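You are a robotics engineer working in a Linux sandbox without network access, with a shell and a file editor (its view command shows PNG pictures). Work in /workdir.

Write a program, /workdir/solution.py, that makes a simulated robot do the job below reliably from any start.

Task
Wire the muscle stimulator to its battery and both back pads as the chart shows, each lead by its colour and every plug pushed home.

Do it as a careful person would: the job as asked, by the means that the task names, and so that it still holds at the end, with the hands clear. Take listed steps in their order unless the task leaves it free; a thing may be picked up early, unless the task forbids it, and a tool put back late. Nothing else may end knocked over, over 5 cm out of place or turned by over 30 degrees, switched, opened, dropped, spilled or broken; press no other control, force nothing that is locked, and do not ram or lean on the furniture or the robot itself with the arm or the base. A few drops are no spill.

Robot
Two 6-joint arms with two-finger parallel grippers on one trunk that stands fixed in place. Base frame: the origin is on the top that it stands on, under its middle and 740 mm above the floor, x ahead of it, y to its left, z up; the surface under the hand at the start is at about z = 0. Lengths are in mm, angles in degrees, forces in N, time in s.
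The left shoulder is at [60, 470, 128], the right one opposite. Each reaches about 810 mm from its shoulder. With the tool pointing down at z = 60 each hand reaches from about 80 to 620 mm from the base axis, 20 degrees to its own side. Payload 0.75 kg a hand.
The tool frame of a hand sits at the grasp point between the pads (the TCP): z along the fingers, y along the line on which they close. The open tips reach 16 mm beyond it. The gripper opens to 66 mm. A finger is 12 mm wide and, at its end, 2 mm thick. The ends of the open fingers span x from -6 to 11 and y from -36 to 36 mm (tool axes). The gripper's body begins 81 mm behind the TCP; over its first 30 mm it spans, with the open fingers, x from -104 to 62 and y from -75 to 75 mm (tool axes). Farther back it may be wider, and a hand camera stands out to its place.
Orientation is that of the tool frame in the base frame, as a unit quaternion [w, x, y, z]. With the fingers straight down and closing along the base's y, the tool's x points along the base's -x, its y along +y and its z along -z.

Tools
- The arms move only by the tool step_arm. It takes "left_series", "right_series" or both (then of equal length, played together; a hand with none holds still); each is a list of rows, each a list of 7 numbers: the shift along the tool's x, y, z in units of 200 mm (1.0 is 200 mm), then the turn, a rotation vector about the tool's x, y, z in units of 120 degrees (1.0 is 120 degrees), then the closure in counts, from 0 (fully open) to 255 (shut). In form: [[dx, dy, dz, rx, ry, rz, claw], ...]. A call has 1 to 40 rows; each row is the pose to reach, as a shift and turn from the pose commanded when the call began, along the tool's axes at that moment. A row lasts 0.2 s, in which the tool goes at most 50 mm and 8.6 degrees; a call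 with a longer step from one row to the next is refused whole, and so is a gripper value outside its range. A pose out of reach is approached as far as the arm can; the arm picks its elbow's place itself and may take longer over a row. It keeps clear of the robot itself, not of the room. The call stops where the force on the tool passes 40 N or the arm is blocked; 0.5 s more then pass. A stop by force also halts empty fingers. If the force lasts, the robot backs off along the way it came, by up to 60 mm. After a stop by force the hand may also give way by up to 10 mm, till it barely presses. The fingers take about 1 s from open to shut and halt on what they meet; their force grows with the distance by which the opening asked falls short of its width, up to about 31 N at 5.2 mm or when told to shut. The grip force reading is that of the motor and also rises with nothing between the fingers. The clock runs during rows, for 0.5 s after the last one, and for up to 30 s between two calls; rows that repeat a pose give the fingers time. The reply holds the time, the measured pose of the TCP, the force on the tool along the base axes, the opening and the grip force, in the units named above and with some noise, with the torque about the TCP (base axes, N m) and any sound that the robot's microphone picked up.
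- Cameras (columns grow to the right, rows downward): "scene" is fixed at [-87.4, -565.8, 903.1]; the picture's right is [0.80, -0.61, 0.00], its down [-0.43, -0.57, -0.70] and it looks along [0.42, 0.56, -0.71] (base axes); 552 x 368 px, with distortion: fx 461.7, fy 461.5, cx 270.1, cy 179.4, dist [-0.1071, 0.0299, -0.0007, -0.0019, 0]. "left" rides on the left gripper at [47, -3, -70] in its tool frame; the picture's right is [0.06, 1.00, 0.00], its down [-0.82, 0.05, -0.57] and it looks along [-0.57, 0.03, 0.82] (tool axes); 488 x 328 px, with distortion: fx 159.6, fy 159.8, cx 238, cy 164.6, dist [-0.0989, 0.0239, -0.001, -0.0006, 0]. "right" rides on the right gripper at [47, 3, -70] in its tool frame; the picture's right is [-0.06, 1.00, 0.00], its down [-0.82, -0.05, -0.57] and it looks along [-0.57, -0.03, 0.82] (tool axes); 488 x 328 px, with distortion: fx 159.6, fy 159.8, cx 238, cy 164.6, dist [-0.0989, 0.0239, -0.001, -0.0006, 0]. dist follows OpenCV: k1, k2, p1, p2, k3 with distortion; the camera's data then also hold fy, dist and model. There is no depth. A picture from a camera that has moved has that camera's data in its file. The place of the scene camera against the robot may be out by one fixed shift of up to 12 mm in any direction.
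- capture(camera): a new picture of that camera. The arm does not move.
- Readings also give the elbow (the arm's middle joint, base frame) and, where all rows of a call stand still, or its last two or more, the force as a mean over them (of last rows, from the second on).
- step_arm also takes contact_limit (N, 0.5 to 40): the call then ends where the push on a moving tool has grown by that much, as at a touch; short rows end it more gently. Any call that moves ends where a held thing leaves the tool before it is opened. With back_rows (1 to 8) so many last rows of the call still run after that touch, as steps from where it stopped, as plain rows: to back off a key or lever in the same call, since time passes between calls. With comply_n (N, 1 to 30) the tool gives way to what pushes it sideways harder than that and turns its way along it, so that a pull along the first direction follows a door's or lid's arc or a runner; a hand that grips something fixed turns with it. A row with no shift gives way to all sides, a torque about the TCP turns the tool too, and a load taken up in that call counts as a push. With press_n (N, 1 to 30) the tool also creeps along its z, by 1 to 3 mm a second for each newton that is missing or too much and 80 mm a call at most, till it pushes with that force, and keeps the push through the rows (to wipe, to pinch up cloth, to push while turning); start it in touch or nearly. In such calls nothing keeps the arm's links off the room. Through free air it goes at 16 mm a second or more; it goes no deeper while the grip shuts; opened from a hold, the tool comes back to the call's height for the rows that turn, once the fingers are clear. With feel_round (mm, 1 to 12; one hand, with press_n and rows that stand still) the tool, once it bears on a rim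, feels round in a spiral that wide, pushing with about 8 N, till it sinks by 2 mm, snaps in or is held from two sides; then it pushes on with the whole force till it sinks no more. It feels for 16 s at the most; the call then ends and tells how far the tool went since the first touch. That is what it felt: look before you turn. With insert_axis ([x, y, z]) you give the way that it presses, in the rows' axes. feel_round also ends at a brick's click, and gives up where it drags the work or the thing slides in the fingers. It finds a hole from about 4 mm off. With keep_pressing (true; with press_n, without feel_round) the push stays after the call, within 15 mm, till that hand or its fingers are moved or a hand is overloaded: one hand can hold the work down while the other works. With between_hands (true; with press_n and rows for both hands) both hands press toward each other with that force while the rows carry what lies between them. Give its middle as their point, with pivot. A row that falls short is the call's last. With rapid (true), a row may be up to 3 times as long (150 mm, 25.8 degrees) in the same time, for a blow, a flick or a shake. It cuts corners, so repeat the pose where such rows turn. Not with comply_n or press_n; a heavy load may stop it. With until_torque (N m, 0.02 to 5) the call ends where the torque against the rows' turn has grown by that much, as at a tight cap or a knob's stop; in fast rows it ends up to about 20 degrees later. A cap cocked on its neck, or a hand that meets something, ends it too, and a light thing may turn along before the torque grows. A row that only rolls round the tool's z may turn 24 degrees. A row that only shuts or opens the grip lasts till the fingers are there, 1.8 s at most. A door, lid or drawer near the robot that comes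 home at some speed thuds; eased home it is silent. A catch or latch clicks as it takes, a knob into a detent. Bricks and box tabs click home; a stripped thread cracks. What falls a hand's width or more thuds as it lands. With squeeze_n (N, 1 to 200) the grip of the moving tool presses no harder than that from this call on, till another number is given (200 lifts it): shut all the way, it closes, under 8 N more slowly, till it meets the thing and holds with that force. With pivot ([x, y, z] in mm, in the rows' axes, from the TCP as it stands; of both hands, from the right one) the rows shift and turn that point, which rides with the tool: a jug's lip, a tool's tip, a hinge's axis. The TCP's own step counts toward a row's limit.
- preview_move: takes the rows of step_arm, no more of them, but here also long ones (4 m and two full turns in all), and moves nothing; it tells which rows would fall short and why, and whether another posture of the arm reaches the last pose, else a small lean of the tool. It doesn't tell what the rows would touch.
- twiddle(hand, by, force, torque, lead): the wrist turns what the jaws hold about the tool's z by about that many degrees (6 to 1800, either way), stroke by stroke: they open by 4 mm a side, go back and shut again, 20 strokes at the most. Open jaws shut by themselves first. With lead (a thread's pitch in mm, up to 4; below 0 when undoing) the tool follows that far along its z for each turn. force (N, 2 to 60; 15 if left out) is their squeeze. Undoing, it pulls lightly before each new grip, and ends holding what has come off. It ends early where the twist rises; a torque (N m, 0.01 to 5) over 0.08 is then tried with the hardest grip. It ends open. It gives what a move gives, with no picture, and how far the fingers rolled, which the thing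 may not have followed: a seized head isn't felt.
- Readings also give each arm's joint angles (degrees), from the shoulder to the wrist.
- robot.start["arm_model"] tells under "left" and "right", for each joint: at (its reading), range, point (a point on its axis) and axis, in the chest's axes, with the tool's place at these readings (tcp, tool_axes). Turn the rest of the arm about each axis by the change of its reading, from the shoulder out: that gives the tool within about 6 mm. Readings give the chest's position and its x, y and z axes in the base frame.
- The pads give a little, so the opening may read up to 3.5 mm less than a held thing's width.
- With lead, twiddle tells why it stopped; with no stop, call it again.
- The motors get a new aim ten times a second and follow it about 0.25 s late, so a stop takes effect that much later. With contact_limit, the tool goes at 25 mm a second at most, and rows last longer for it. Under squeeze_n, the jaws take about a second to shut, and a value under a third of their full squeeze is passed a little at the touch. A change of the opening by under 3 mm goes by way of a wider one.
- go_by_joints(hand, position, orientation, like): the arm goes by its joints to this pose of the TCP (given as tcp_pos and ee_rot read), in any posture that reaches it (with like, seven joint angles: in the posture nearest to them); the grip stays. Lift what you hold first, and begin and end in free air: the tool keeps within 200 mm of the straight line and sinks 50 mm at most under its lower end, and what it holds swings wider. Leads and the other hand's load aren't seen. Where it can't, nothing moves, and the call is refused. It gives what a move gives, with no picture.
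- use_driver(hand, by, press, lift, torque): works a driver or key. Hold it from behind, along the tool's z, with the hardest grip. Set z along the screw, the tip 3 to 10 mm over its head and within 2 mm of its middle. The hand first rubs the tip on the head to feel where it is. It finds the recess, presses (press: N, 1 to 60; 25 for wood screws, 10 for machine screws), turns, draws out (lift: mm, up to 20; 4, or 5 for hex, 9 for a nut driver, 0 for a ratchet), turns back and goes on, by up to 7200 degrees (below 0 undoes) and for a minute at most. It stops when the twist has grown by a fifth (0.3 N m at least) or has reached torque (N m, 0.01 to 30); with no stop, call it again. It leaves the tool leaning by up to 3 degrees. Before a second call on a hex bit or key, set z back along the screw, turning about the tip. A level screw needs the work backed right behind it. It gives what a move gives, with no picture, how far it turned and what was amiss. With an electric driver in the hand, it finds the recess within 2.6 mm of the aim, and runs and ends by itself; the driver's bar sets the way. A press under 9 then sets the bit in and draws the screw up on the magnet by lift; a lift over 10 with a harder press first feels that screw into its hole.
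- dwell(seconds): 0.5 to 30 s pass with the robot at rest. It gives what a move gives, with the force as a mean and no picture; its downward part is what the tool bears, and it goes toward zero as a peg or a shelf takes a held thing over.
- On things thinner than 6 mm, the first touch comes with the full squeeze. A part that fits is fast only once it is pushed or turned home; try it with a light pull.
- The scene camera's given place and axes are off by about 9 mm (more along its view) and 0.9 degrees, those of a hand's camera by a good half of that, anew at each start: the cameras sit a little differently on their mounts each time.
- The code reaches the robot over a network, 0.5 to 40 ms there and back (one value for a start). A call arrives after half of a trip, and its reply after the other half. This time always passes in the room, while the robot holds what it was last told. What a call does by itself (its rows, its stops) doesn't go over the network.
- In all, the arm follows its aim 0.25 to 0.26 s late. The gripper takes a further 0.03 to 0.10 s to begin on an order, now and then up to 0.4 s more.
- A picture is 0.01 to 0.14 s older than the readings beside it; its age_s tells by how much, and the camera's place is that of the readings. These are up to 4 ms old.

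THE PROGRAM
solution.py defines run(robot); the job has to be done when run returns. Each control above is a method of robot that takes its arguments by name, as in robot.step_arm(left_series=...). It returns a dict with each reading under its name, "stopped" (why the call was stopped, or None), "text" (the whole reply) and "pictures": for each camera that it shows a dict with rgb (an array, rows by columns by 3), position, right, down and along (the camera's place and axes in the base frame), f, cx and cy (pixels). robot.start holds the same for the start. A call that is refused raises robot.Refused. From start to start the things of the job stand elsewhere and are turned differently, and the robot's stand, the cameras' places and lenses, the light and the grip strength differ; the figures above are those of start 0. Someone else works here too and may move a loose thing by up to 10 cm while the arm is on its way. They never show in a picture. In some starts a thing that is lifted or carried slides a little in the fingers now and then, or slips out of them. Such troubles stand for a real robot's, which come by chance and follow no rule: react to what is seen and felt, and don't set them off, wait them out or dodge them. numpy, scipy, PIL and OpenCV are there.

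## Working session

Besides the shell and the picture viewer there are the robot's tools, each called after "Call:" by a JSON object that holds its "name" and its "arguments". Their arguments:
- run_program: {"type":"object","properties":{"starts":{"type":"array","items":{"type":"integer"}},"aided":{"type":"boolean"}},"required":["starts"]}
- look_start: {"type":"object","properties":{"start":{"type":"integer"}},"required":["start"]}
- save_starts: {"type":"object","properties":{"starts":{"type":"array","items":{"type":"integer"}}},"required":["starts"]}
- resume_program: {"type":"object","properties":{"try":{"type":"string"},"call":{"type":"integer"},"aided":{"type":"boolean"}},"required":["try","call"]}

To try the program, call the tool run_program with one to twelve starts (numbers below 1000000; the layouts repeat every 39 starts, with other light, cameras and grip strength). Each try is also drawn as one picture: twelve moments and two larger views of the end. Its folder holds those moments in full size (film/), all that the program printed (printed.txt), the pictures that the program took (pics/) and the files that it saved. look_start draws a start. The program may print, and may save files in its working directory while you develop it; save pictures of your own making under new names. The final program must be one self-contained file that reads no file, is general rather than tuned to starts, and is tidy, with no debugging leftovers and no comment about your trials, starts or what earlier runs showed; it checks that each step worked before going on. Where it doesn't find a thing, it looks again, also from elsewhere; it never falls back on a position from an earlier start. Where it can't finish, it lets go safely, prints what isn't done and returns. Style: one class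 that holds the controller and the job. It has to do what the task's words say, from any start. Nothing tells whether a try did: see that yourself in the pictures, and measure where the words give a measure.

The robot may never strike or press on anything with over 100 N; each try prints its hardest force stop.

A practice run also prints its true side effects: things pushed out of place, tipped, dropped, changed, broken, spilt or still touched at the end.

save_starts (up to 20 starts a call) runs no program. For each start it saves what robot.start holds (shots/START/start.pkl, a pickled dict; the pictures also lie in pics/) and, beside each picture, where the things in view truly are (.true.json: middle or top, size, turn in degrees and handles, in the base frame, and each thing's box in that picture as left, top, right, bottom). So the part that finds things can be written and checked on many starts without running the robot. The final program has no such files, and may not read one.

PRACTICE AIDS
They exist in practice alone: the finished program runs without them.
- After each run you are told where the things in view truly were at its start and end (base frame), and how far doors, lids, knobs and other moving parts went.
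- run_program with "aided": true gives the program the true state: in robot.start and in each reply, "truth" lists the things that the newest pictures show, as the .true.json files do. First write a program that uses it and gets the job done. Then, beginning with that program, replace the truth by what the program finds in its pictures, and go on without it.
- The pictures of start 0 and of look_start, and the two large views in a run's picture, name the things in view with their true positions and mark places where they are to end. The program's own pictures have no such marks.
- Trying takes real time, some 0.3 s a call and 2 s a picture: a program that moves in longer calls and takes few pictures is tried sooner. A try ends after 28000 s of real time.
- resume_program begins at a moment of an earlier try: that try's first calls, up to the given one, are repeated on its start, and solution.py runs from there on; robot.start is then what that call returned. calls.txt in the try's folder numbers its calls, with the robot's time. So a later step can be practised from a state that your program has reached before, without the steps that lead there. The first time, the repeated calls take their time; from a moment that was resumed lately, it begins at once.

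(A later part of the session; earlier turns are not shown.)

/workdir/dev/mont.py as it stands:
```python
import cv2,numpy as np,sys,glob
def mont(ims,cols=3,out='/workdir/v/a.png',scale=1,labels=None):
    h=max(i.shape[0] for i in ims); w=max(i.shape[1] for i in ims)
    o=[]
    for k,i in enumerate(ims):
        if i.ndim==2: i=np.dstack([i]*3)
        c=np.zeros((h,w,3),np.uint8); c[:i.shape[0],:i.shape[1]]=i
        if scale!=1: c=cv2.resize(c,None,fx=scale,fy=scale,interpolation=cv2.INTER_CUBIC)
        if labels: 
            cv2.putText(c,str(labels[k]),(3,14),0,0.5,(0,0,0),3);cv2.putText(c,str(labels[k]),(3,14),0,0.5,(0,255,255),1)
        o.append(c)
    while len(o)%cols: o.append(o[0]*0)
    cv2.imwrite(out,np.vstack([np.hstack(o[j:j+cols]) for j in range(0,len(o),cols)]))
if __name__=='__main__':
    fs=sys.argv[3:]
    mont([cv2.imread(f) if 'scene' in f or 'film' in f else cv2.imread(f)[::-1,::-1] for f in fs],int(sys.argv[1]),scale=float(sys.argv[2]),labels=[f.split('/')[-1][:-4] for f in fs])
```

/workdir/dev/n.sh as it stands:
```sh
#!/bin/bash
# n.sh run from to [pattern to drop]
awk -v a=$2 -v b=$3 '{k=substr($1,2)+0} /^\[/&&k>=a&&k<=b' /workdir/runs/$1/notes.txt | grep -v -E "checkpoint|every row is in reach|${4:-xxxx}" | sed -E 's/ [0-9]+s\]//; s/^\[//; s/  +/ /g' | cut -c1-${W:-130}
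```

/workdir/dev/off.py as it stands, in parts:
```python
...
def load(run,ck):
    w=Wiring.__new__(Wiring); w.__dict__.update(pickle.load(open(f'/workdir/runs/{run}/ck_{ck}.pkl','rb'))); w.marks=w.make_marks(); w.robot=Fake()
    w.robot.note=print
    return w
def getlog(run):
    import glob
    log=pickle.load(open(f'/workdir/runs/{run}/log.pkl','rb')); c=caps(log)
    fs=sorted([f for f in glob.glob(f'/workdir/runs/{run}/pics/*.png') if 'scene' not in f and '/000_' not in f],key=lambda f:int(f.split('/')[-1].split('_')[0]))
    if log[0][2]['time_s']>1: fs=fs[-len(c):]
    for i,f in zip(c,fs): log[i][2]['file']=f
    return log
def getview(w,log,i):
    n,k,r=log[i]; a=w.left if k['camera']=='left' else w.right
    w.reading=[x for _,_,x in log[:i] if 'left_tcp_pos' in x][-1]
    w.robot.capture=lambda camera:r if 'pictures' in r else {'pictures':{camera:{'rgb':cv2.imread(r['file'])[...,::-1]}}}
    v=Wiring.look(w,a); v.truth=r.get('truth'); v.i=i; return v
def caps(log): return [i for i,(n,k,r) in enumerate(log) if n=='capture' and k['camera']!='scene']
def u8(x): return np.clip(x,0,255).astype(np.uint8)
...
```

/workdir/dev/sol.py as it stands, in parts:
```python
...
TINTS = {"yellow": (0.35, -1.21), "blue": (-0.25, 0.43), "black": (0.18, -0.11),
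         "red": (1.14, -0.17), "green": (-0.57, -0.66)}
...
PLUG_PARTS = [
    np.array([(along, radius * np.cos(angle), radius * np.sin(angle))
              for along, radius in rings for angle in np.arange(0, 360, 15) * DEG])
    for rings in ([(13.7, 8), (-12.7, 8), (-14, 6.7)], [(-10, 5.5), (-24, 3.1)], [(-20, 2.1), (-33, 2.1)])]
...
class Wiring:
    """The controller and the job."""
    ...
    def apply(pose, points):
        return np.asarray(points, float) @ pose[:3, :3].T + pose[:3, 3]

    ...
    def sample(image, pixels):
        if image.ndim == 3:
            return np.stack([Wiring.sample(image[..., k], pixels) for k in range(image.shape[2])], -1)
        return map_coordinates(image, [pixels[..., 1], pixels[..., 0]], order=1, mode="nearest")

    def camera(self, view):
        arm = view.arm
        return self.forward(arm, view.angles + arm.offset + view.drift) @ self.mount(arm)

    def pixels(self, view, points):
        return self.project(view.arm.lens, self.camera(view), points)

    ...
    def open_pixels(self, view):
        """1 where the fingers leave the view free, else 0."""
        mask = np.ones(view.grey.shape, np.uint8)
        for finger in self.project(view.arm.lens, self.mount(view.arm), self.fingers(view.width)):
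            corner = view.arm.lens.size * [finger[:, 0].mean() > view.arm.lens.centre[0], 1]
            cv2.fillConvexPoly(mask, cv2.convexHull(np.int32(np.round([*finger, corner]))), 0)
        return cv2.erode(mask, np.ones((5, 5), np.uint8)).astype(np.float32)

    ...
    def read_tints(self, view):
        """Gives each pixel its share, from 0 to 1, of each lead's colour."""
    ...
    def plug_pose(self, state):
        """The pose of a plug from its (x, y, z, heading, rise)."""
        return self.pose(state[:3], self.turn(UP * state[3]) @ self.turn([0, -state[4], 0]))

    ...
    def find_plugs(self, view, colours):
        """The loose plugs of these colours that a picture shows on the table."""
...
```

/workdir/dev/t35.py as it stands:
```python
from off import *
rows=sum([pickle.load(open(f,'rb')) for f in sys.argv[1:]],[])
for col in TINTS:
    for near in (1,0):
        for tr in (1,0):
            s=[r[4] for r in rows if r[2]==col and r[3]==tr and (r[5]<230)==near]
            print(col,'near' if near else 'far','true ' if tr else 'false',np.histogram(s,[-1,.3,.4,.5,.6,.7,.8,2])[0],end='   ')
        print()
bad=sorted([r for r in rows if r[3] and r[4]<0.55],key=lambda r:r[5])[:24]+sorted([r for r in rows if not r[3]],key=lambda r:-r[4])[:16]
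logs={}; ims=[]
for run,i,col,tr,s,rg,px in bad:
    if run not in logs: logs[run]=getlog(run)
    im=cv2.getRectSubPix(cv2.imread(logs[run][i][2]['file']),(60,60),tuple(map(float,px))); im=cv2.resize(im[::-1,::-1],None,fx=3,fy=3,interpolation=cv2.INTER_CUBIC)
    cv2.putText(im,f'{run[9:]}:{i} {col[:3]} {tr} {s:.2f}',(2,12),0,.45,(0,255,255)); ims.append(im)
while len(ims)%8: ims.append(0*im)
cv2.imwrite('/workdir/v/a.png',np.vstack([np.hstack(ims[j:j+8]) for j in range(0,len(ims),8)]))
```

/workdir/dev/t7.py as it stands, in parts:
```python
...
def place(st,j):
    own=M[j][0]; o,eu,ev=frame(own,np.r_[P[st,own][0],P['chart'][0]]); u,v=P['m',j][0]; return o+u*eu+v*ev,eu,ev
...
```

Call:
{"name": "run_program", "arguments": {"starts": [6,1,7,8,9,10,11,12,13], "aided": true}}

```text
start 6: the program ran to its end; ended at 674 s after 583 calls; force stops 0; side effects: none; picture: runs/015_start6/film.png
truly, at the start (base frame, mm): green lead middle [229.0, 164.0, 3.0]; green plug middle [240.0, 428.0, 8.0], turned -2.0 degrees; green plug middle [215.0, -100.0, 8.0], turned 176.0 degrees; red lead middle [257.0, -68.0, 3.0]; red plug middle [386.0, 125.0, 8.0], turned -70.0 degrees; red plug middle [221.0, -323.0, 8.0], turned 175.0 degrees; black lead middle [286.0, 95.0, 3.0]; black plug middle [257.0, 352.0, 8.0], turned 7.0 degrees; black plug middle [352.0, -156.0, 8.0], turned -163.0 degrees; blue lead middle [311.0, -25.0, 3.0]; blue plug middle [322.0, 237.0, 8.0], turned -174.0 degrees; blue plug middle [292.0, -288.0, 8.0], turned -3.0 degrees; yellow lead middle [364.0, 30.0, 3.0]; yellow plug middle [363.0, 294.0, 8.0], turned 179.0 degrees; yellow plug middle [366.0, -234.0, 8.0], turned 1.0 degrees; battery box middle [485.0, 178.0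, 40.0], turned -90.0 degrees
truly, at the end (base frame, mm): green lead middle [308.0, -121.0, 20.0]; green plug middle [405.0, -53.0, 40.0], turned -88.0 degrees; green plug middle [420.0, -279.0, 40.0], turned -87.0 degrees; red lead middle [326.0, 97.0, 23.0]; red plug middle [404.0, 283.0, 40.0], turned 92.0 degrees; red plug middle [401.0, 43.0, 40.0], turned 93.0 degrees; black lead middle [302.0, 67.0, 8.0]; black plug middle [421.0, 178.0, 39.0], turned -46.0 degrees; black plug middle [352.0, -157.0, 8.0], turned -164.0 degrees; blue lead middle [310.0, -92.0, 21.0]; blue plug middle [407.0, -101.0, 40.0], turned 92.0 degrees; blue plug middle [416.0, -220.0, 40.0], turned -86.0 degrees; yellow lead middle [345.0, 138.0, 15.0]; yellow plug middle [400.0, 343.0, 40.0], turned 93.0 degrees; yellow plug middle [403.0, -5.0, 40.0], turned 92.0 degrees; ridged roller middle [295.0, -424.0, 24.0], turned -90.0 degrees
Setback: the black plug is not where it was seen.
Setback: the black plug is not where it was seen.
Setback: the black plug is not where it was seen.
Setback: the black plug is not where it was seen.
Setback: the black plug is not where it was seen.
Setback: the black plug is not where it was seen.
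Setback: the black plug is not where it was seen.
Setback: the black plug is not where it was seen.
Setback: the black plug is not where it was seen.
Setback: the black plug is not where it was seen.
Setback: the black plug is not where it was seen.
Setback: the black plug is not where it was seen.
Not done: no plug is home in POWER.

start 1: the program ran to its end; ended at 793 s after 758 calls; force stops 0; side effects: none; picture: runs/015_start1/film.png
truly, at the start (base frame, mm): green lead middle [176.0, -49.0, 3.0]; green plug middle [169.0, 214.0, 8.0], turned 2.0 degrees; green plug middle [181.0, -313.0, 8.0], turned -180.0 degrees; red lead middle [249.0, -124.0, 3.0]; red plug middle [264.0, 139.0, 8.0], turned 126.0 degrees; red plug middle [235.0, -388.0, 8.0], turned 160.0 degrees; black lead middle [297.0, -53.0, 3.0]; black plug middle [296.0, 209.0, 8.0], turned 1.0 degrees; black plug middle [295.0, -315.0, 8.0], turned 179.0 degrees; blue lead middle [349.0, -125.0, 3.0]; blue plug middle [351.0, 139.0, 8.0], turned 179.0 degrees; blue plug middle [350.0, -389.0, 8.0], turned 1.0 degrees; yellow lead middle [375.0, -19.0, 3.0]; yellow plug middle [361.0, 245.0, 8.0], turned -177.0 degrees; yellow plug middle [392.0, -282.0, 8.0], turned 4.0 degrees; battery box middle [480.0, 75.0, 40.0], turned -91.0 degrees
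truly, at the end (base frame, mm): green lead middle [343.0, -90.0, 35.0]; green plug middle [383.0, -124.0, 40.0], turned -105.0 degrees; green plug middle [372.0, -271.0, 40.0], turned -148.0 degrees; red lead middle [266.0, 51.0, 21.0]; red plug middle [423.0, 180.0, 40.0], turned 90.0 degrees; red plug middle [332.0, -25.0, 16.0], turned 155.0 degrees; black lead middle [337.0, 123.0, 15.0]; black plug middle [415.0, 76.0, 40.0], turned 90.0 degrees; black plug middle [417.0, 16.0, 40.0], turned -103.0 degrees; blue lead middle [294.0, -132.0, 25.0]; blue plug middle [371.0, -170.0, 40.0], turned 75.0 degrees; blue plug middle [421.0, -238.0, 40.0], turned 34.0 degrees; yellow lead middle [303.0, 87.0, 14.0]; yellow plug middle [423.0, 240.0, 40.0], turned -89.0 degrees; yellow plug middle [396.0, -78.0, 40.0], turned 77.0 degrees; ridged roller middle [295.0, -524.0, 24.0], turned -90.0 degrees
Setback: another lead was caught in the fingers.
Setback: another lead was caught in the fingers.
Setback: another lead was caught in the fingers.
Setback: another lead was caught in the fingers.
Setback: the red plug is not where it was seen.
Setback: the red plug is not where it was seen.
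Setback: the red plug sits askew in the fingers.
Giving up: too many.
Not done: no plug is home in 1.

start 7: the program ran to its end; ended at 671 s after 613 calls; force stops 0; side effects: none; picture: runs/015_start7/film.png
truly, at the start (base frame, mm): green lead middle [194.0, 37.0, 3.0]; green plug middle [190.0, 300.0, 8.0], turned 3.0 degrees; green plug middle [197.0, -227.0, 8.0], turned -180.0 degrees; red lead middle [207.0, -39.0, 3.0]; red plug middle [170.0, 215.0, 8.0], turned -3.0 degrees; red plug middle [259.0, -293.0, 8.0], turned -170.0 degrees; black lead middle [319.0, 128.0, 3.0]; black plug middle [338.0, 389.0, 8.0], turned -4.0 degrees; black plug middle [294.0, -131.0, 8.0], turned 177.0 degrees; blue lead middle [316.0, -38.0, 3.0]; blue plug middle [298.0, 224.0, 8.0], turned -178.0 degrees; blue plug middle [333.0, -300.0, 8.0], turned 3.0 degrees; yellow lead middle [364.0, 54.0, 3.0]; yellow plug middle [345.0, 317.0, 8.0], turned -177.0 degrees; yellow plug middle [385.0, -210.0, 8.0], turned 5.0 degrees; right back pad middle [469.0, -236.0, 48.0], turned -85.0 degrees
truly, at the end (base frame, mm): green lead middle [289.0, -144.0, 19.0]; green plug middle [417.0, -64.0, 40.0], turned -87.0 degrees; green plug middle [410.0, -272.0, 40.0], turned -88.0 degrees; red lead middle [294.0, 142.0, 20.0]; red plug middle [423.0, 280.0, 40.0], turned 90.0 degrees; red plug middle [413.0, 32.0, 40.0], turned 91.0 degrees; black lead middle [303.0, 91.0, 19.0]; black plug middle [421.0, 179.0, 40.0], turned -91.0 degrees; black plug middle [409.0, 80.0, 40.0], turned -88.0 degrees; blue lead middle [317.0, -106.0, 20.0]; blue plug middle [419.0, -111.0, 40.0], turned 92.0 degrees; blue plug middle [405.0, -212.0, 40.0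], turned -76.0 degrees; yellow lead middle [337.0, 142.0, 15.0]; yellow plug middle [423.0, 340.0, 40.0], turned -89.0 degrees; yellow plug middle [416.0, -16.0, 40.0], turned 93.0 degrees; ridged roller middle [295.0, -424.0, 24.0], turned -90.0 degrees
Setback: another lead was caught in the fingers.
Setback: another lead was caught in the fingers.
Setback: another lead was caught in the fingers.
Setback: another lead was caught in the fingers.
Setback: the red plug is not where it was seen.
Setback: the red plug is not where it was seen.
All ten plugs are home.

start 8: the program ran to its end; ended at 536 s after 502 calls; force stops 0; side effects: none; picture: runs/015_start8/film.png
truly, at the start (base frame, mm): green lead middle [195.0, 103.0, 3.0]; green plug middle [219.0, 366.0, 8.0], turned -5.0 degrees; green plug middle [168.0, -160.0, 8.0], turned 174.0 degrees; red lead middle [252.0, -60.0, 3.0]; red plug middle [260.0, 204.0, 8.0], turned 180.0 degrees; red plug middle [245.0, -324.0, 8.0], turned -1.0 degrees; black lead middle [307.0, 51.0, 3.0]; black plug middle [329.0, 312.0, 8.0], turned -3.0 degrees; black plug middle [287.0, -209.0, 8.0], turned -174.0 degrees; blue lead middle [278.0, -91.0, 3.0]; blue plug middle [228.0, 168.0, 8.0], turned -167.0 degrees; blue plug middle [300.0, -351.0, 8.0], turned -1.0 degrees; yellow lead middle [397.0, -31.0, 3.0]; yellow plug middle [398.0, 233.0, 8.0], turned 179.0 degrees; yellow plug middle [397.0, -295.0, 8.0], turned 1.0 degrees; battery box middle [469.0, 131.0, 40.0], turned -94.0 degrees
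truly, at the end (base frame, mm): green lead middle [289.0, -184.0, 25.0]; green plug middle [423.0, -104.0, 40.0], turned 90.0 degrees; red lead middle [291.0, 113.0, 16.0]; red plug middle [415.0, 240.0, 40.0], turned 88.0 degrees; red plug middle [423.0, -8.0, 40.0], turned 93.0 degrees; black lead middle [291.0, 94.0, 21.0]; black plug middle [405.0, 137.0, 40.0], turned -95.0 degrees; black plug middle [421.0, 40.0, 40.0], turned -94.0 degrees; blue lead middle [292.0, -163.0, 21.0]; blue plug middle [423.0, -152.0, 40.0], turned 89.0 degrees; blue plug middle [416.0, -247.0, 40.0], turned -91.0 degrees; yellow lead middle [336.0, 105.0, 17.0]; yellow plug middle [416.0, 300.0, 40.0], turned -98.0 degrees; yellow plug middle [424.0, -56.0, 40.0], turned 90.0 degrees; ridged roller middle [295.0, -474.0, 24.0], turned -90.0 degrees; smooth roller middle [295.0, -530.0, 24.0], turned -90.0 degrees
All ten plugs are home.

start 9: the program ran to its end; ended at 849 s after 732 calls; force stops 0; side effects: none; picture: runs/015_start9/film.png
truly, at the start (base frame, mm): green lead middle [186.0, 38.0, 3.0]; green plug middle [154.0, 300.0, 8.0], turned 7.0 degrees; green plug middle [215.0, -224.0, 8.0], turned -174.0 degrees; red lead middle [354.0, -57.0, 3.0]; red plug middle [352.0, 206.0, 8.0], turned -176.0 degrees; red plug middle [350.0, -318.0, 8.0], turned -5.0 degrees; black lead middle [291.0, 116.0, 3.0]; black plug middle [283.0, 378.0, 8.0], turned 3.0 degrees; black plug middle [298.0, -145.0, 8.0], turned -179.0 degrees; blue lead middle [355.0, 28.0, 4.0]; blue plug middle [342.0, 287.0, 8.0], turned -3.0 degrees; blue plug middle [313.0, -221.0, 8.0], turned 157.0 degrees; yellow lead middle [383.0, 84.0, 3.0]; yellow plug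 middle [387.0, 348.0, 8.0], turned 179.0 degrees; yellow plug middle [382.0, -180.0, 8.0], turned 0.0 degrees; battery box middle [439.0, 172.0, 40.0], turned -87.0 degrees
truly, at the end (base frame, mm): green lead middle [286.0, -141.0, 16.0]; green plug middle [418.0, -62.0, 40.0], turned 90.0 degrees; red lead middle [381.0, 81.0, 32.0]; red plug middle [416.0, 279.0, 40.0], turned 87.0 degrees; red plug middle [413.0, 33.0, 40.0], turned -82.0 degrees; black lead middle [297.0, 62.0, 15.0]; black plug middle [408.0, 81.0, 40.0], turned 134.0 degrees; black plug middle [296.0, -149.0, 8.0], turned 177.0 degrees; blue lead middle [323.0, -92.0, 16.0]; blue plug middle [421.0, -110.0, 40.0], turned 93.0 degrees; blue plug middle [408.0, -204.0, 40.0], turned 91.0 degrees; yellow lead middle [319.0, 162.0, 13.0]; yellow plug middle [421.0, 338.0, 40.0], turned 88.0 degrees; yellow plug middle [416.0, -15.0, 40.0], turned 94.0 degrees; ridged roller middle [295.0, -424.0, 24.0], turned -90.0 degrees; smooth roller middle [295.0, -480.0, 24.0], turned -90.0 degrees
Setback: the black plug is not where it was seen.
Setback: the black plug is not where it was seen.
Setback: another lead was caught in the fingers.
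Setback: another lead was caught in the fingers.
Setback: the black plug is not where it was seen.
Setback: the black plug is not where it was seen.
Setback: the black plug is not where it was seen.
Setback: the black plug is not where it was seen.
Setback: the black plug is not where it was seen.
Setback: the black plug is not where it was seen.
Setback: the black plug is not where it was seen.
Setback: the black plug is not where it was seen.
Setback: the black plug is not where it was seen.
Setback: the black plug is not where it was seen.
Setback: the black plug is not where it was seen.
Giving up: too many.
Not done: no plug is home in OUT.

start 10: the program ran to its end; ended at 700 s after 667 calls; force stops 0; side effects: none; picture: runs/015_start10/film.png
truly, at the start (base frame, mm): green lead middle [239.0, 179.0, 4.0]; green plug middle [203.0, 437.0, 8.0], turned 180.0 degrees; green plug middle [298.0, -76.0, 8.0], turned 10.0 degrees; red lead middle [216.0, 26.0, 3.0]; red plug middle [245.0, 280.0, 8.0], turned -173.0 degrees; red plug middle [197.0, -233.0, 8.0], turned 173.0 degrees; black lead middle [280.0, 148.0, 3.0]; black plug middle [313.0, 408.0, 8.0], turned -2.0 degrees; black plug middle [271.0, -112.0, 8.0], turned -170.0 degrees; blue lead middle [307.0, 19.0, 3.0]; blue plug middle [326.0, 282.0, 8.0], turned 174.0 degrees; blue plug middle [271.0, -241.0, 8.0], turned -5.0 degrees; yellow lead middle [372.0, 57.0, 3.0]; yellow plug middle [380.0, 321.0, 8.0], turned 178.0 degrees; yellow plug middle [367.0, -207.0, 8.0], turned 0.0 degrees; battery box middle [485.0, 228.0, 40.0], turned -90.0 degrees
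truly, at the end (base frame, mm): green lead middle [343.0, -44.0, 31.0]; green plug middle [404.0, -7.0, 40.0], turned -86.0 degrees; green plug middle [419.0, -218.0, 40.0], turned -86.0 degrees; red lead middle [293.0, 175.0, 17.0]; red plug middle [415.0, 337.0, 40.0], turned -88.0 degrees; red plug middle [397.0, 88.0, 40.0], turned -86.0 degrees; black lead middle [301.0, 134.0, 23.0]; black plug middle [421.0, 229.0, 40.0], turned -90.0 degrees; black plug middle [391.0, 135.0, 40.0], turned -90.0 degrees; blue lead middle [310.0, -64.0, 20.0]; blue plug middle [407.0, -55.0, 40.0], turned -85.0 degrees; blue plug middle [411.0, -159.0, 40.0], turned 97.0 degrees; yellow lead middle [343.0, 189.0, 18.0]; yellow plug middle [412.0, 396.0, 40.0], turned 93.0 degrees; yellow plug middle [400.0, 41.0, 40.0], turned -85.0 degrees; smooth roller middle [295.0, -430.0, 24.0], turned -90.0 degrees
Setback: the black plug is not where it was seen.
Setback: the black plug is not where it was seen.
Setback: another lead was caught in the fingers.
Setback: another lead was caught in the fingers.
Setback: another lead was caught in the fingers.
Setback: another lead was caught in the fingers.
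All ten plugs are home.

start 11: the program ran to its end; ended at 740 s after 637 calls; force stops 0; side effects: none; picture: runs/015_start11/film.png
truly, at the start (base frame, mm): green lead middle [232.0, 158.0, 3.0]; green plug middle [280.0, 414.0, 8.0], turned -178.0 degrees; green plug middle [186.0, -101.0, 8.0], turned -10.0 degrees; red lead middle [221.0, -69.0, 3.0]; red plug middle [252.0, 193.0, 8.0], turned 172.0 degrees; red plug middle [193.0, -332.0, 8.0], turned -5.0 degrees; black lead middle [260.0, 98.0, 3.0]; black plug middle [224.0, 357.0, 8.0], turned 2.0 degrees; black plug middle [298.0, -161.0, 8.0], turned -173.0 degrees; blue lead middle [330.0, -50.0, 3.0]; blue plug middle [339.0, 214.0, 8.0], turned 178.0 degrees; blue plug middle [324.0, -314.0, 8.0], turned -1.0 degrees; yellow lead middle [381.0, 53.0, 3.0]; yellow plug middle [364.0, 316.0, 8.0], turned -177.0 degrees; yellow plug middle [401.0, -211.0, 8.0], turned 5.0 degrees; muscle stimulator middle [459.0, -2.0, 43.0], turned -87.0 degrees
truly, at the end (base frame, mm): green lead middle [310.0, -103.0, 19.0]; green plug middle [416.0, -58.0, 40.0], turned -84.0 degrees; green plug middle [423.0, -253.0, 40.0], turned -96.0 degrees; red lead middle [310.0, 134.0, 21.0]; red plug middle [420.0, 295.0, 40.0], turned -92.0 degrees; red plug middle [405.0, 37.0, 40.0], turned -83.0 degrees; black lead middle [305.0, 76.0, 22.0]; black plug middle [420.0, 178.0, 40.0], turned -88.0 degrees; black plug middle [398.0, 85.0, 40.0], turned 97.0 degrees; blue lead middle [314.0, -97.0, 20.0]; blue plug middle [421.0, -106.0, 40.0], turned -81.0 degrees; blue plug middle [423.0, -194.0, 40.0], turned -90.0 degrees; yellow lead middle [345.0, 153.0, 13.0]; yellow plug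 middle [421.0, 355.0, 40.0], turned -91.0 degrees; yellow plug middle [411.0, -11.0, 40.0], turned 97.0 degrees; ridged roller middle [295.0, -424.0, 24.0], turned -90.0 degrees
Setback: the black plug is not where it was seen.
Setback: the black plug is not where it was seen.
Setback: the black plug is not where it was seen.
Setback: the red plug is not where it was seen.
Setback: the red plug is not in the fingers.
Setback: the black plug is not where it was seen.
All ten plugs are home.

start 12: the program ran to its end; ended at 597 s after 538 calls; force stops 0; side effects: none; picture: runs/015_start12/film.png
truly, at the start (base frame, mm): green lead middle [192.0, 103.0, 3.0]; green plug middle [200.0, 367.0, 8.0], turned -1.0 degrees; green plug middle [182.0, -161.0, 8.0], turned 177.0 degrees; red lead middle [264.0, -95.0, 3.0]; red plug middle [246.0, 169.0, 8.0], turned 120.0 degrees; red plug middle [283.0, -358.0, 8.0], turned 169.0 degrees; black lead middle [293.0, 19.0, 3.0]; black plug middle [289.0, 281.0, 8.0], turned 1.0 degrees; black plug middle [294.0, -242.0, 8.0], turned 180.0 degrees; blue lead middle [331.0, 71.0, 3.0]; blue plug middle [327.0, 335.0, 8.0], turned -180.0 degrees; blue plug middle [337.0, -193.0, 8.0], turned 2.0 degrees; yellow lead middle [352.0, -52.0, 3.0]; yellow plug middle [361.0, 211.0, 8.0], turned 177.0 degrees; yellow plug middle [346.0, -316.0, 8.0], turned -1.0 degrees; battery box middle [476.0, 173.0, 40.0], turned -89.0 degrees
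truly, at the end (base frame, mm): green lead middle [283.0, -146.0, 16.0]; green plug middle [410.0, -62.0, 40.0], turned -88.0 degrees; red lead middle [301.0, 127.0, 20.0]; red plug middle [424.0, 281.0, 40.0], turned 90.0 degrees; red plug middle [407.0, 34.0, 40.0], turned -88.0 degrees; black lead middle [322.0, 75.0, 15.0]; black plug middle [413.0, 173.0, 40.0], turned 93.0 degrees; black plug middle [402.0, 82.0, 40.0], turned 92.0 degrees; blue lead middle [316.0, -104.0, 15.0]; blue plug middle [411.0, -110.0, 40.0], turned 92.0 degrees; blue plug middle [420.0, -206.0, 40.0], turned 86.0 degrees; yellow lead middle [356.0, 146.0, 14.0]; yellow plug middle [424.0, 340.0, 40.0], turned -90.0 degrees; yellow plug middle [408.0, -14.0, 40.0], turned 93.0 degrees; ridged roller middle [295.0, -424.0, 24.0], turned -90.0 degrees; smooth roller middle [295.0, -480.0, 24.0], turned -90.0 degrees
All ten plugs are home.

start 13: the program ran to its end; ended at 746 s after 675 calls; force stops 0; side effects: none; picture: runs/015_start13/film.png
truly, at the start (base frame, mm): green lead middle [253.0, 192.0, 3.0]; green plug middle [270.0, 456.0, 8.0], turned -3.0 degrees; green plug middle [234.0, -71.0, 8.0], turned 174.0 degrees; red lead middle [218.0, 77.0, 3.0]; red plug middle [186.0, 339.0, 8.0], turned 175.0 degrees; red plug middle [249.0, -185.0, 8.0], turned 168.0 degrees; black lead middle [267.0, -30.0, 3.0]; black plug middle [277.0, 231.0, 8.0], turned -1.0 degrees; black plug middle [256.0, -292.0, 8.0], turned 177.0 degrees; blue lead middle [320.0, -19.0, 3.0]; blue plug middle [323.0, 244.0, 8.0], turned 178.0 degrees; blue plug middle [318.0, -282.0, 8.0], turned -8.0 degrees; yellow lead middle [318.0, 63.0, 3.0]; yellow plug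 middle [349.0, 316.0, 8.0], turned 175.0 degrees; yellow plug middle [183.0, -104.0, 8.0], turned -87.0 degrees; battery box middle [443.0, 173.0, 40.0], turned -90.0 degrees
truly, at the end (base frame, mm): green lead middle [324.0, -106.0, 25.0]; green plug middle [401.0, -58.0, 40.0], turned -91.0 degrees; green plug middle [416.0, -280.0, 40.0], turned -84.0 degrees; red lead middle [297.0, 134.0, 17.0]; red plug middle [422.0, 281.0, 40.0], turned 72.0 degrees; red plug middle [403.0, 38.0, 40.0], turned -91.0 degrees; black lead middle [327.0, 67.0, 24.0]; black plug middle [421.0, 176.0, 41.0], turned -92.0 degrees; black plug middle [401.0, 86.0, 39.0], turned 89.0 degrees; blue lead middle [291.0, -117.0, 16.0]; blue plug middle [401.0, -106.0, 40.0], turned -90.0 degrees; blue plug middle [407.0, -221.0, 40.0], turned -80.0 degrees; yellow lead middle [328.0, 148.0, 15.0]; yellow plug middle [422.0, 341.0, 40.0], turned -90.0 degrees; yellow plug middle [403.0, -10.0, 40.0], turned 90.0 degrees; ridged roller middle [295.0, -424.0, 24.0], turned -90.0 degrees
Setback: another lead was caught in the fingers.
Setback: the black plug is not where it was seen.
Setback: the black plug is not where it was seen.
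All ten plugs are home.
```

```bash
cd /workdir/dev; for r in 6 9 10 11 13; do echo $r; W=250 ./n.sh 015_start$r 0 999 "  f |settle|follow|grip |refresh|closed" | grep -B2 "black plug is not" | sed -E 's/(yellow|blue|red|green)\([^)]*\) ?//g' | grep -v -E "SETB|^--" | head -7; done
```

```text
6
126 == NEXT POWER ['black(255,350 h95 s0.85 c0.0)', 'black(346,-157 h-72 s0.86 c0.0)']
128 saw
133 saw black(346,-156 h-72 s0.90 c0.0) 
136 saw
141 saw black(346,-158 h-74 s0.90 c0.0) 
144 saw
145 == NEXT POWER ['black(255,350 h95 s0.85 c0.0)', 'black(421,126 h43 s0.40 c0.0)']
9
185 == NEXT POWER ['black(283,378 h91 s0.86 c0.0)', 'black(294,-143 h-88 s0.85 c0.0)']
187 saw
208 saw black(302,-138 h-88 s0.62 c0.0) 
211 saw
513 == NEXT OUT ['black(292,-142 h-97 s0.62 c0.0)']
515 saw
516 == NEXT OUT ['black(422,35 h3 s0.46 c0.0)']
10
110 == NEXT POWER ['black(313,413 h87 s0.80 c0.0)', 'black(277,-109 h-79 s0.90 c0.0)']
112 saw
113 == NEXT POWER ['black(313,413 h87 s0.80 c0.0)', 'black(261,-354 h-24 s0.43 c0.0)']
117 saw
11
144 == NEXT POWER ['black(223,357 h90 s0.74 c0.0)', 'black(300,-158 h-83 s0.88 c0.0)']
147 saw
152 saw black(299,-158 h-83 s0.80 c0.0) 
155 saw
160 saw black(299,-158 h-82 s0.80 c0.0) 
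163 saw
559 == NEXT OUT ['black(211,351 h83 s0.63 c0.0)']
13
515 == NEXT OUT ['black(261,198 h62 s0.69 c0.0)']
518 saw
523 saw black(210,81 h311 s0.62 c0.0) 
526 saw
```

```bash
cd /workdir/dev; cat > t58.py <<'E'
# t58.py colour run:call ... : picture, share, candidate scores
from off import *
import glob
col=sys.argv[1]; ims=[]; logs={}
for a in sys.argv[2:]:
    if ':' in a: run,a=a.split(':')
    if run not in logs: logs[run]=getlog(run)
    log=logs[run]; i=max(c for c in caps(log) if c<=int(a)); cks=sorted(int(f.split('_')[-1][:-4]) for f in glob.glob(f'/workdir/runs/{run}/ck_*.pkl'))
    w=load(run,max([c for c in cks if c<i] or cks[:1])); v=getview(w,log,i); fits=[]; o=w.fit_lying
    def spy(*a): p=o(*a); fits.append(p); return p
    w.fit_lying=spy; w.find_plugs(v,[col])
    s=np.dstack([u8(255*v.shares[col]*v.open)]*3)
    for p in fits:
        for part in PLUG_PARTS: cv2.polylines(s,[cv2.convexHull(np.int32(w.pixels(v,w.apply(w.plug_pose([*p.place,p.heading,0]),part))))],True,(0,0,255))
    print(run,i,[(np.int32(p.place[:2]).tolist(),round(float(p.score),2)) for p in fits])
    ims.append(np.hstack([u8(v.rgb)[::-1,::-1,::-1][:,130:358],s[::-1,::-1][:,130:358]]))
mont(ims,3,scale=1.3)
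E
python3 t58.py black 015_start6:128 015_start9:187 515 015_start10:112 015_start11:147 015_start13:518
```

```text
015_start6 128 [([347, -148], -0.19), ([345, -144], -0.12)]
015_start9 187 [([300, -133], 0.07), ([301, -128], 0.21), ([300, -100], -0.05), ([301, -110], -0.39), ([415, -91], -0.29), ([413, -82], -0.75)]
015_start9 515 [([296, -137], -0.14), ([296, -136], 0.14), ([299, -94], -0.14), ([299, -105], -0.36)]
015_start10 112 [([277, -104], 0.3), ([277, -97], 0.05), ([312, -67], -0.25), ([311, -59], -0.18)]
015_start11 147 [([300, -153], -0.08), ([300, -147], 0.15), ([422, -81], -0.21), ([431, -95], 0.28)]
015_start13 518 []
```

View /workdir/v/a.png

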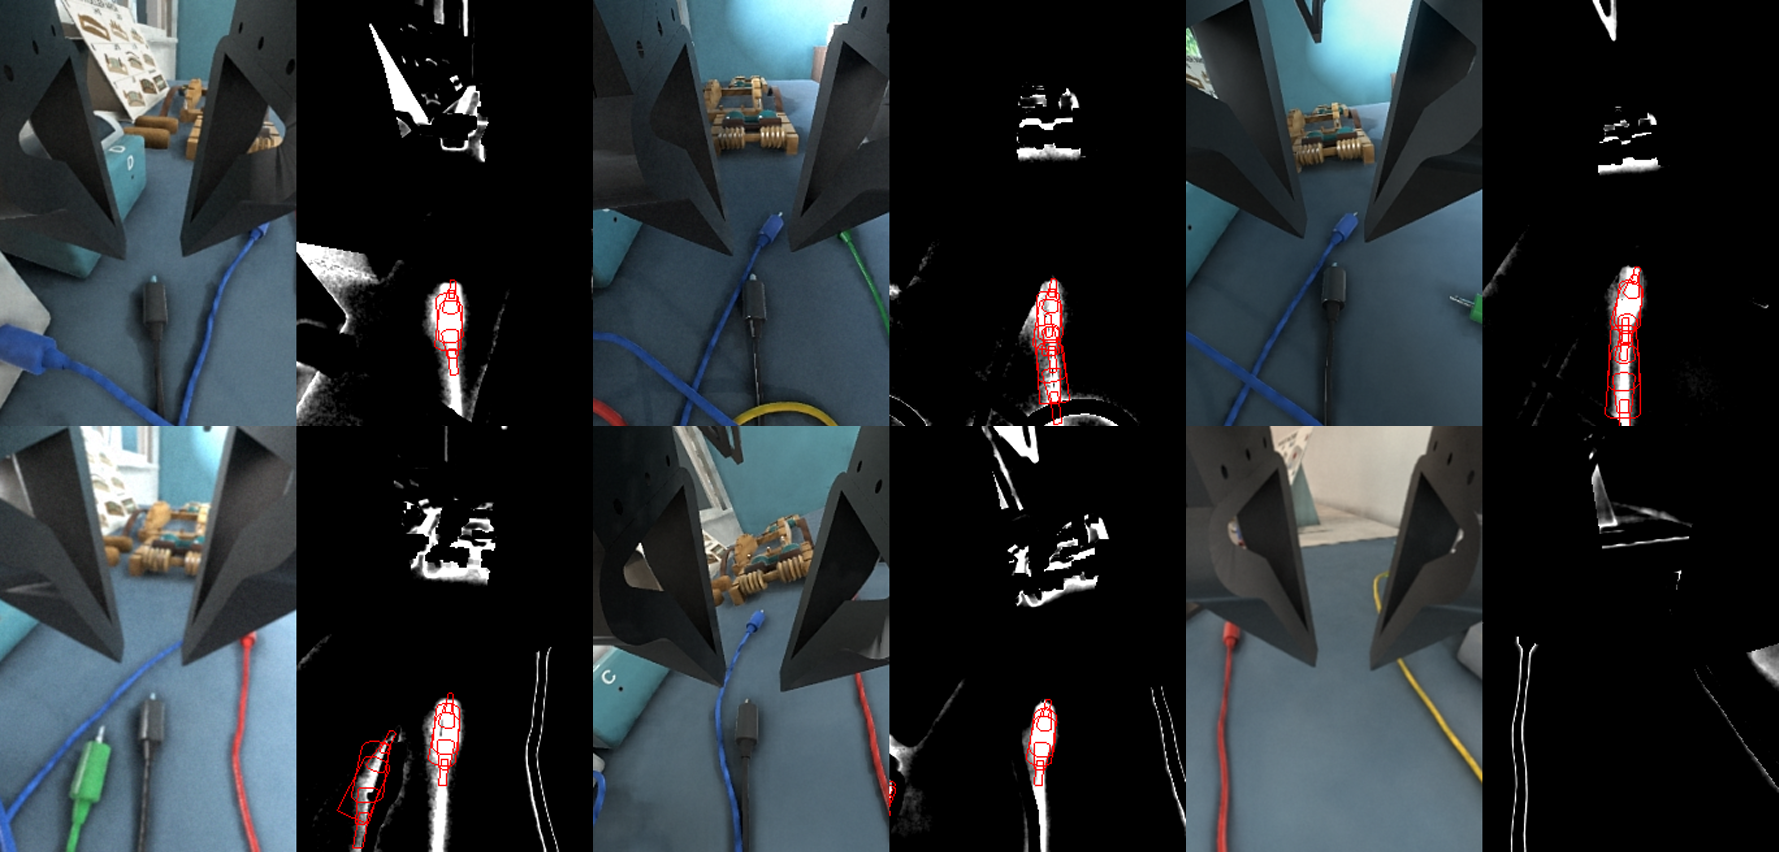

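```bash
cd /workdir/dev; cat > t59.py <<'E'
# collect views that show a lying black plug
from off import *
import glob
out=[]
for run in sorted(r.split('/')[-1] for r in glob.glob('/workdir/runs/01[45]_*'))+['013_start3']:
    log=getlog(run); cks=sorted(int(f.split('_')[-1][:-4]) for f in glob.glob(f'/workdir/runs/{run}/ck_*.pkl')); last=None; seen=[]
    for i in caps(log):
        ck=max([c for c in cks if c<=i] or cks[:1])
        if ck!=last: w=load(run,ck); last=ck
        v=getview(w,log,i)
        if v.width<20: continue
        eye=w.camera(v)[:3,3]; op=None
        for t in v.truth:
            if t['name']!='black plug' or t['centre'][2]>15: continue
            c=np.array(t['centre'])+[0,0,3.5]; px=w.pixels(v,c+[(0,0,0),(14,0,0),(-14,0,0),(0,14,0),(0,-14,0)])
            if not((px>0).all() and (px<v.arm.lens.size-1).all() and np.hypot(*(c-eye)[:2])<1.5*(eye[2]-11.5)): continue
            if w.sample(w.open_pixels(v),px[:1]).min()<.9: continue
            if any(np.linalg.norm(np.r_[eye,c]-s)<12 for s in seen): continue
            seen.append(np.r_[eye,c]); out.append((run,ck,i,c,px[0],np.linalg.norm(c-eye)))
pickle.dump(out,open('blackviews.pkl','wb')); print(len(out),sum(o[-1]<190 for o in out))
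E
python3 t59.py; cat > t60.py <<'E'
from off import *
B=[o for o in pickle.load(open('blackviews.pkl','rb')) if 130<o[-1]<190 and o[2]>22]; ims=[]; logs={}
for run,ck,i,c,px,rg in B[::max(len(B)//24,1)][-24:]:
    if run not in logs: logs={run:getlog(run)}
    w=load(run,ck); v=getview(w,logs[run],i); w.read_tints(v); L=v.level
    f=np.median(L[v.open==0],axis=0)
    crop=lambda x:cv2.resize(cv2.getRectSubPix(u8(x) if x.ndim==3 else np.dstack([u8(x)]*3),(50,70),tuple(map(float,px))),None,fx=2,fy=2)[::-1,::-1,::-1]
    im=np.hstack([crop(v.rgb*1.4),crop(-L[...,2]*170+30),crop((L[...,0]-L[...,2])*400+30)]).copy(); cv2.putText(im,f'{run[2:3]}.{run[9:]}:{i} f{f[0]-f[2]:.2f}',(2,12),0,.45,(0,255,255)); ims.append(im)
mont(ims,6)
E
python3 t60.py
```

```text
352 152
```

View /workdir/v/a.png

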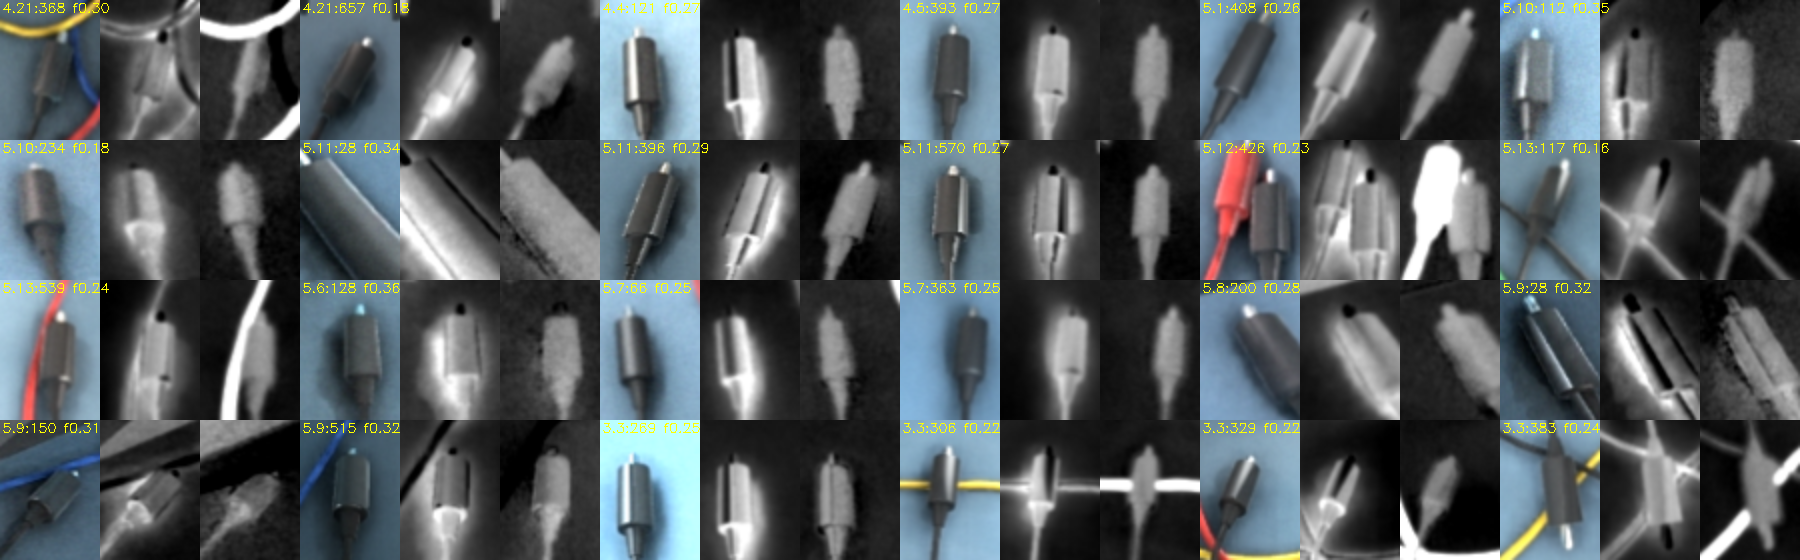

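```bash
cd /workdir/dev; cat > t61.py <<'E'
from off import *
import sol
cv2.setNumThreads(1)
B=pickle.load(open('blackviews.pkl','rb')); logs={}; last=None
def variant(v,name):
    L=v.level; tint=L[...,[0,2]]-L[...,1:2]
    if name=='old': return v.old
    lo,hi,k,mix=map(float,name.split(','))
    f=np.median(L[v.open==0],axis=0); ref=mix*np.clip(f[0]-f[2],0.18,0.36)+(1-mix)*0.28
    col=cv2.dilate(np.linalg.norm(tint-TINTS['black'],axis=2),np.ones((3,3),np.uint8))+cv2.dilate(np.uint8((L[...,0]>0.3)&(tint[...,1]<-0.33)),np.ones((5,5),np.uint8))
    return np.float32(np.clip(((L[...,0]-k*L[...,2])/ref-lo)/(hi-lo),0,1)*np.clip(0.6-L[...,2]/0.3,0,1)*np.clip((0.6-col)/0.15,0,1))
names=sys.argv[2:]; res={n:[] for n in names}; fal={n:[] for n in names}
for run,ck,i,c,px,rg in B:
    if run not in logs: logs={run:getlog(run)}
    if last!=(run,ck): w=load(run,ck); last=(run,ck)
    v=getview(w,logs[run],i); Wiring.read_tints(w,v); v.old=v.shares['black']; w.read_tints=lambda v:None
    for n in names:
        v.shares['black']=variant(v,n); ps=w.find_plugs(v,['black'])
        m=[p for p in ps if np.linalg.norm(p.place-c)<16]
        res[n].append((run,i,'black',1,max([p.score for p in m] or [0]),rg,px))
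        fal[n]+=[p.score for p in ps if all(np.linalg.norm(p.place[:2]-t['centre'][:2])>40 for t in v.truth if t['name']=='black plug')]
H=lambda s:np.histogram(s,[-1,.3,.4,.5,.6,.7,.8,2])[0]
for n in names: print(n.ljust(20),H([r[4] for r in res[n] if r[5]<200]),H([r[4] for r in res[n] if r[5]>=200]),'false',H(fal[n]))
pickle.dump(res[names[-1]],open(sys.argv[1],'wb'))
E
time (python3 t61.py v1.pkl old .3,.8,1,1 .3,.8,1,0 & python3 t61.py v2.pkl .4,.9,1.07,.6 .25,.75,.95,.6 .35,.75,1,.6; wait)
```

```text
.4,.9,1.07,.6        [ 3  0  7 15 16 37 92] [27  2 15 15 43 38 42] false [0 1 3 0 0 0 0]
.25,.75,.95,.6       [11  5 19 23 34 52 26] [52  8 22 28 42 20 10] false [0 2 1 0 0 0 0]
.35,.75,1,.6         [ 7  2  6 19 27 44 65] [34  5 13 26 38 41 25] false [0 1 1 0 0 0 0]
old                  [13  2  9 19 19 37 71] [15  1 12 13 37 41 63] false [0 2 2 1 0 0 0]
.3,.8,1,1            [ 5  2 11 13 23 51 65] [32  4 10 31 44 32 29] false [0 4 2 0 0 0 0]
.3,.8,1,0            [11  2  8 23 25 52 49] [46  6 15 31 34 31 19] false [0 0 1 0 0 0 0]
real	5m11.130s
user	10m4.067s
sys	0m1.937s
```

```bash
cd /workdir/dev; time (python3 t61.py v1.pkl .55,1.15,1.22,1 .45,1,1.15,1 & python3 t61.py v2.pkl .3,.85,1.07,1 .35,.95,1.11,1; wait); python3 t35.py v2.pkl >/dev/null
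```

```text
.3,.85,1.07,1        [  1   0   6  12  17  29 105] [14  4 11 19 30 47 57] false [0 2 5 1 0 0 0]
.35,.95,1.11,1       [ 2  0  4 14 18 36 96] [13  5  8 17 32 47 60] false [0 3 5 1 0 0 0]
.55,1.15,1.22,1      [ 2  3  9 19 17 39 81] [12  3  5 19 24 42 77] false [0 3 5 1 0 0 0]
.45,1,1.15,1         [ 2  3  3 12 15 38 97] [11  4  8 20 25 45 69] false [0 3 6 1 0 0 0]
real	3m57.813s
user	7m40.790s
sys	0m1.586s
```

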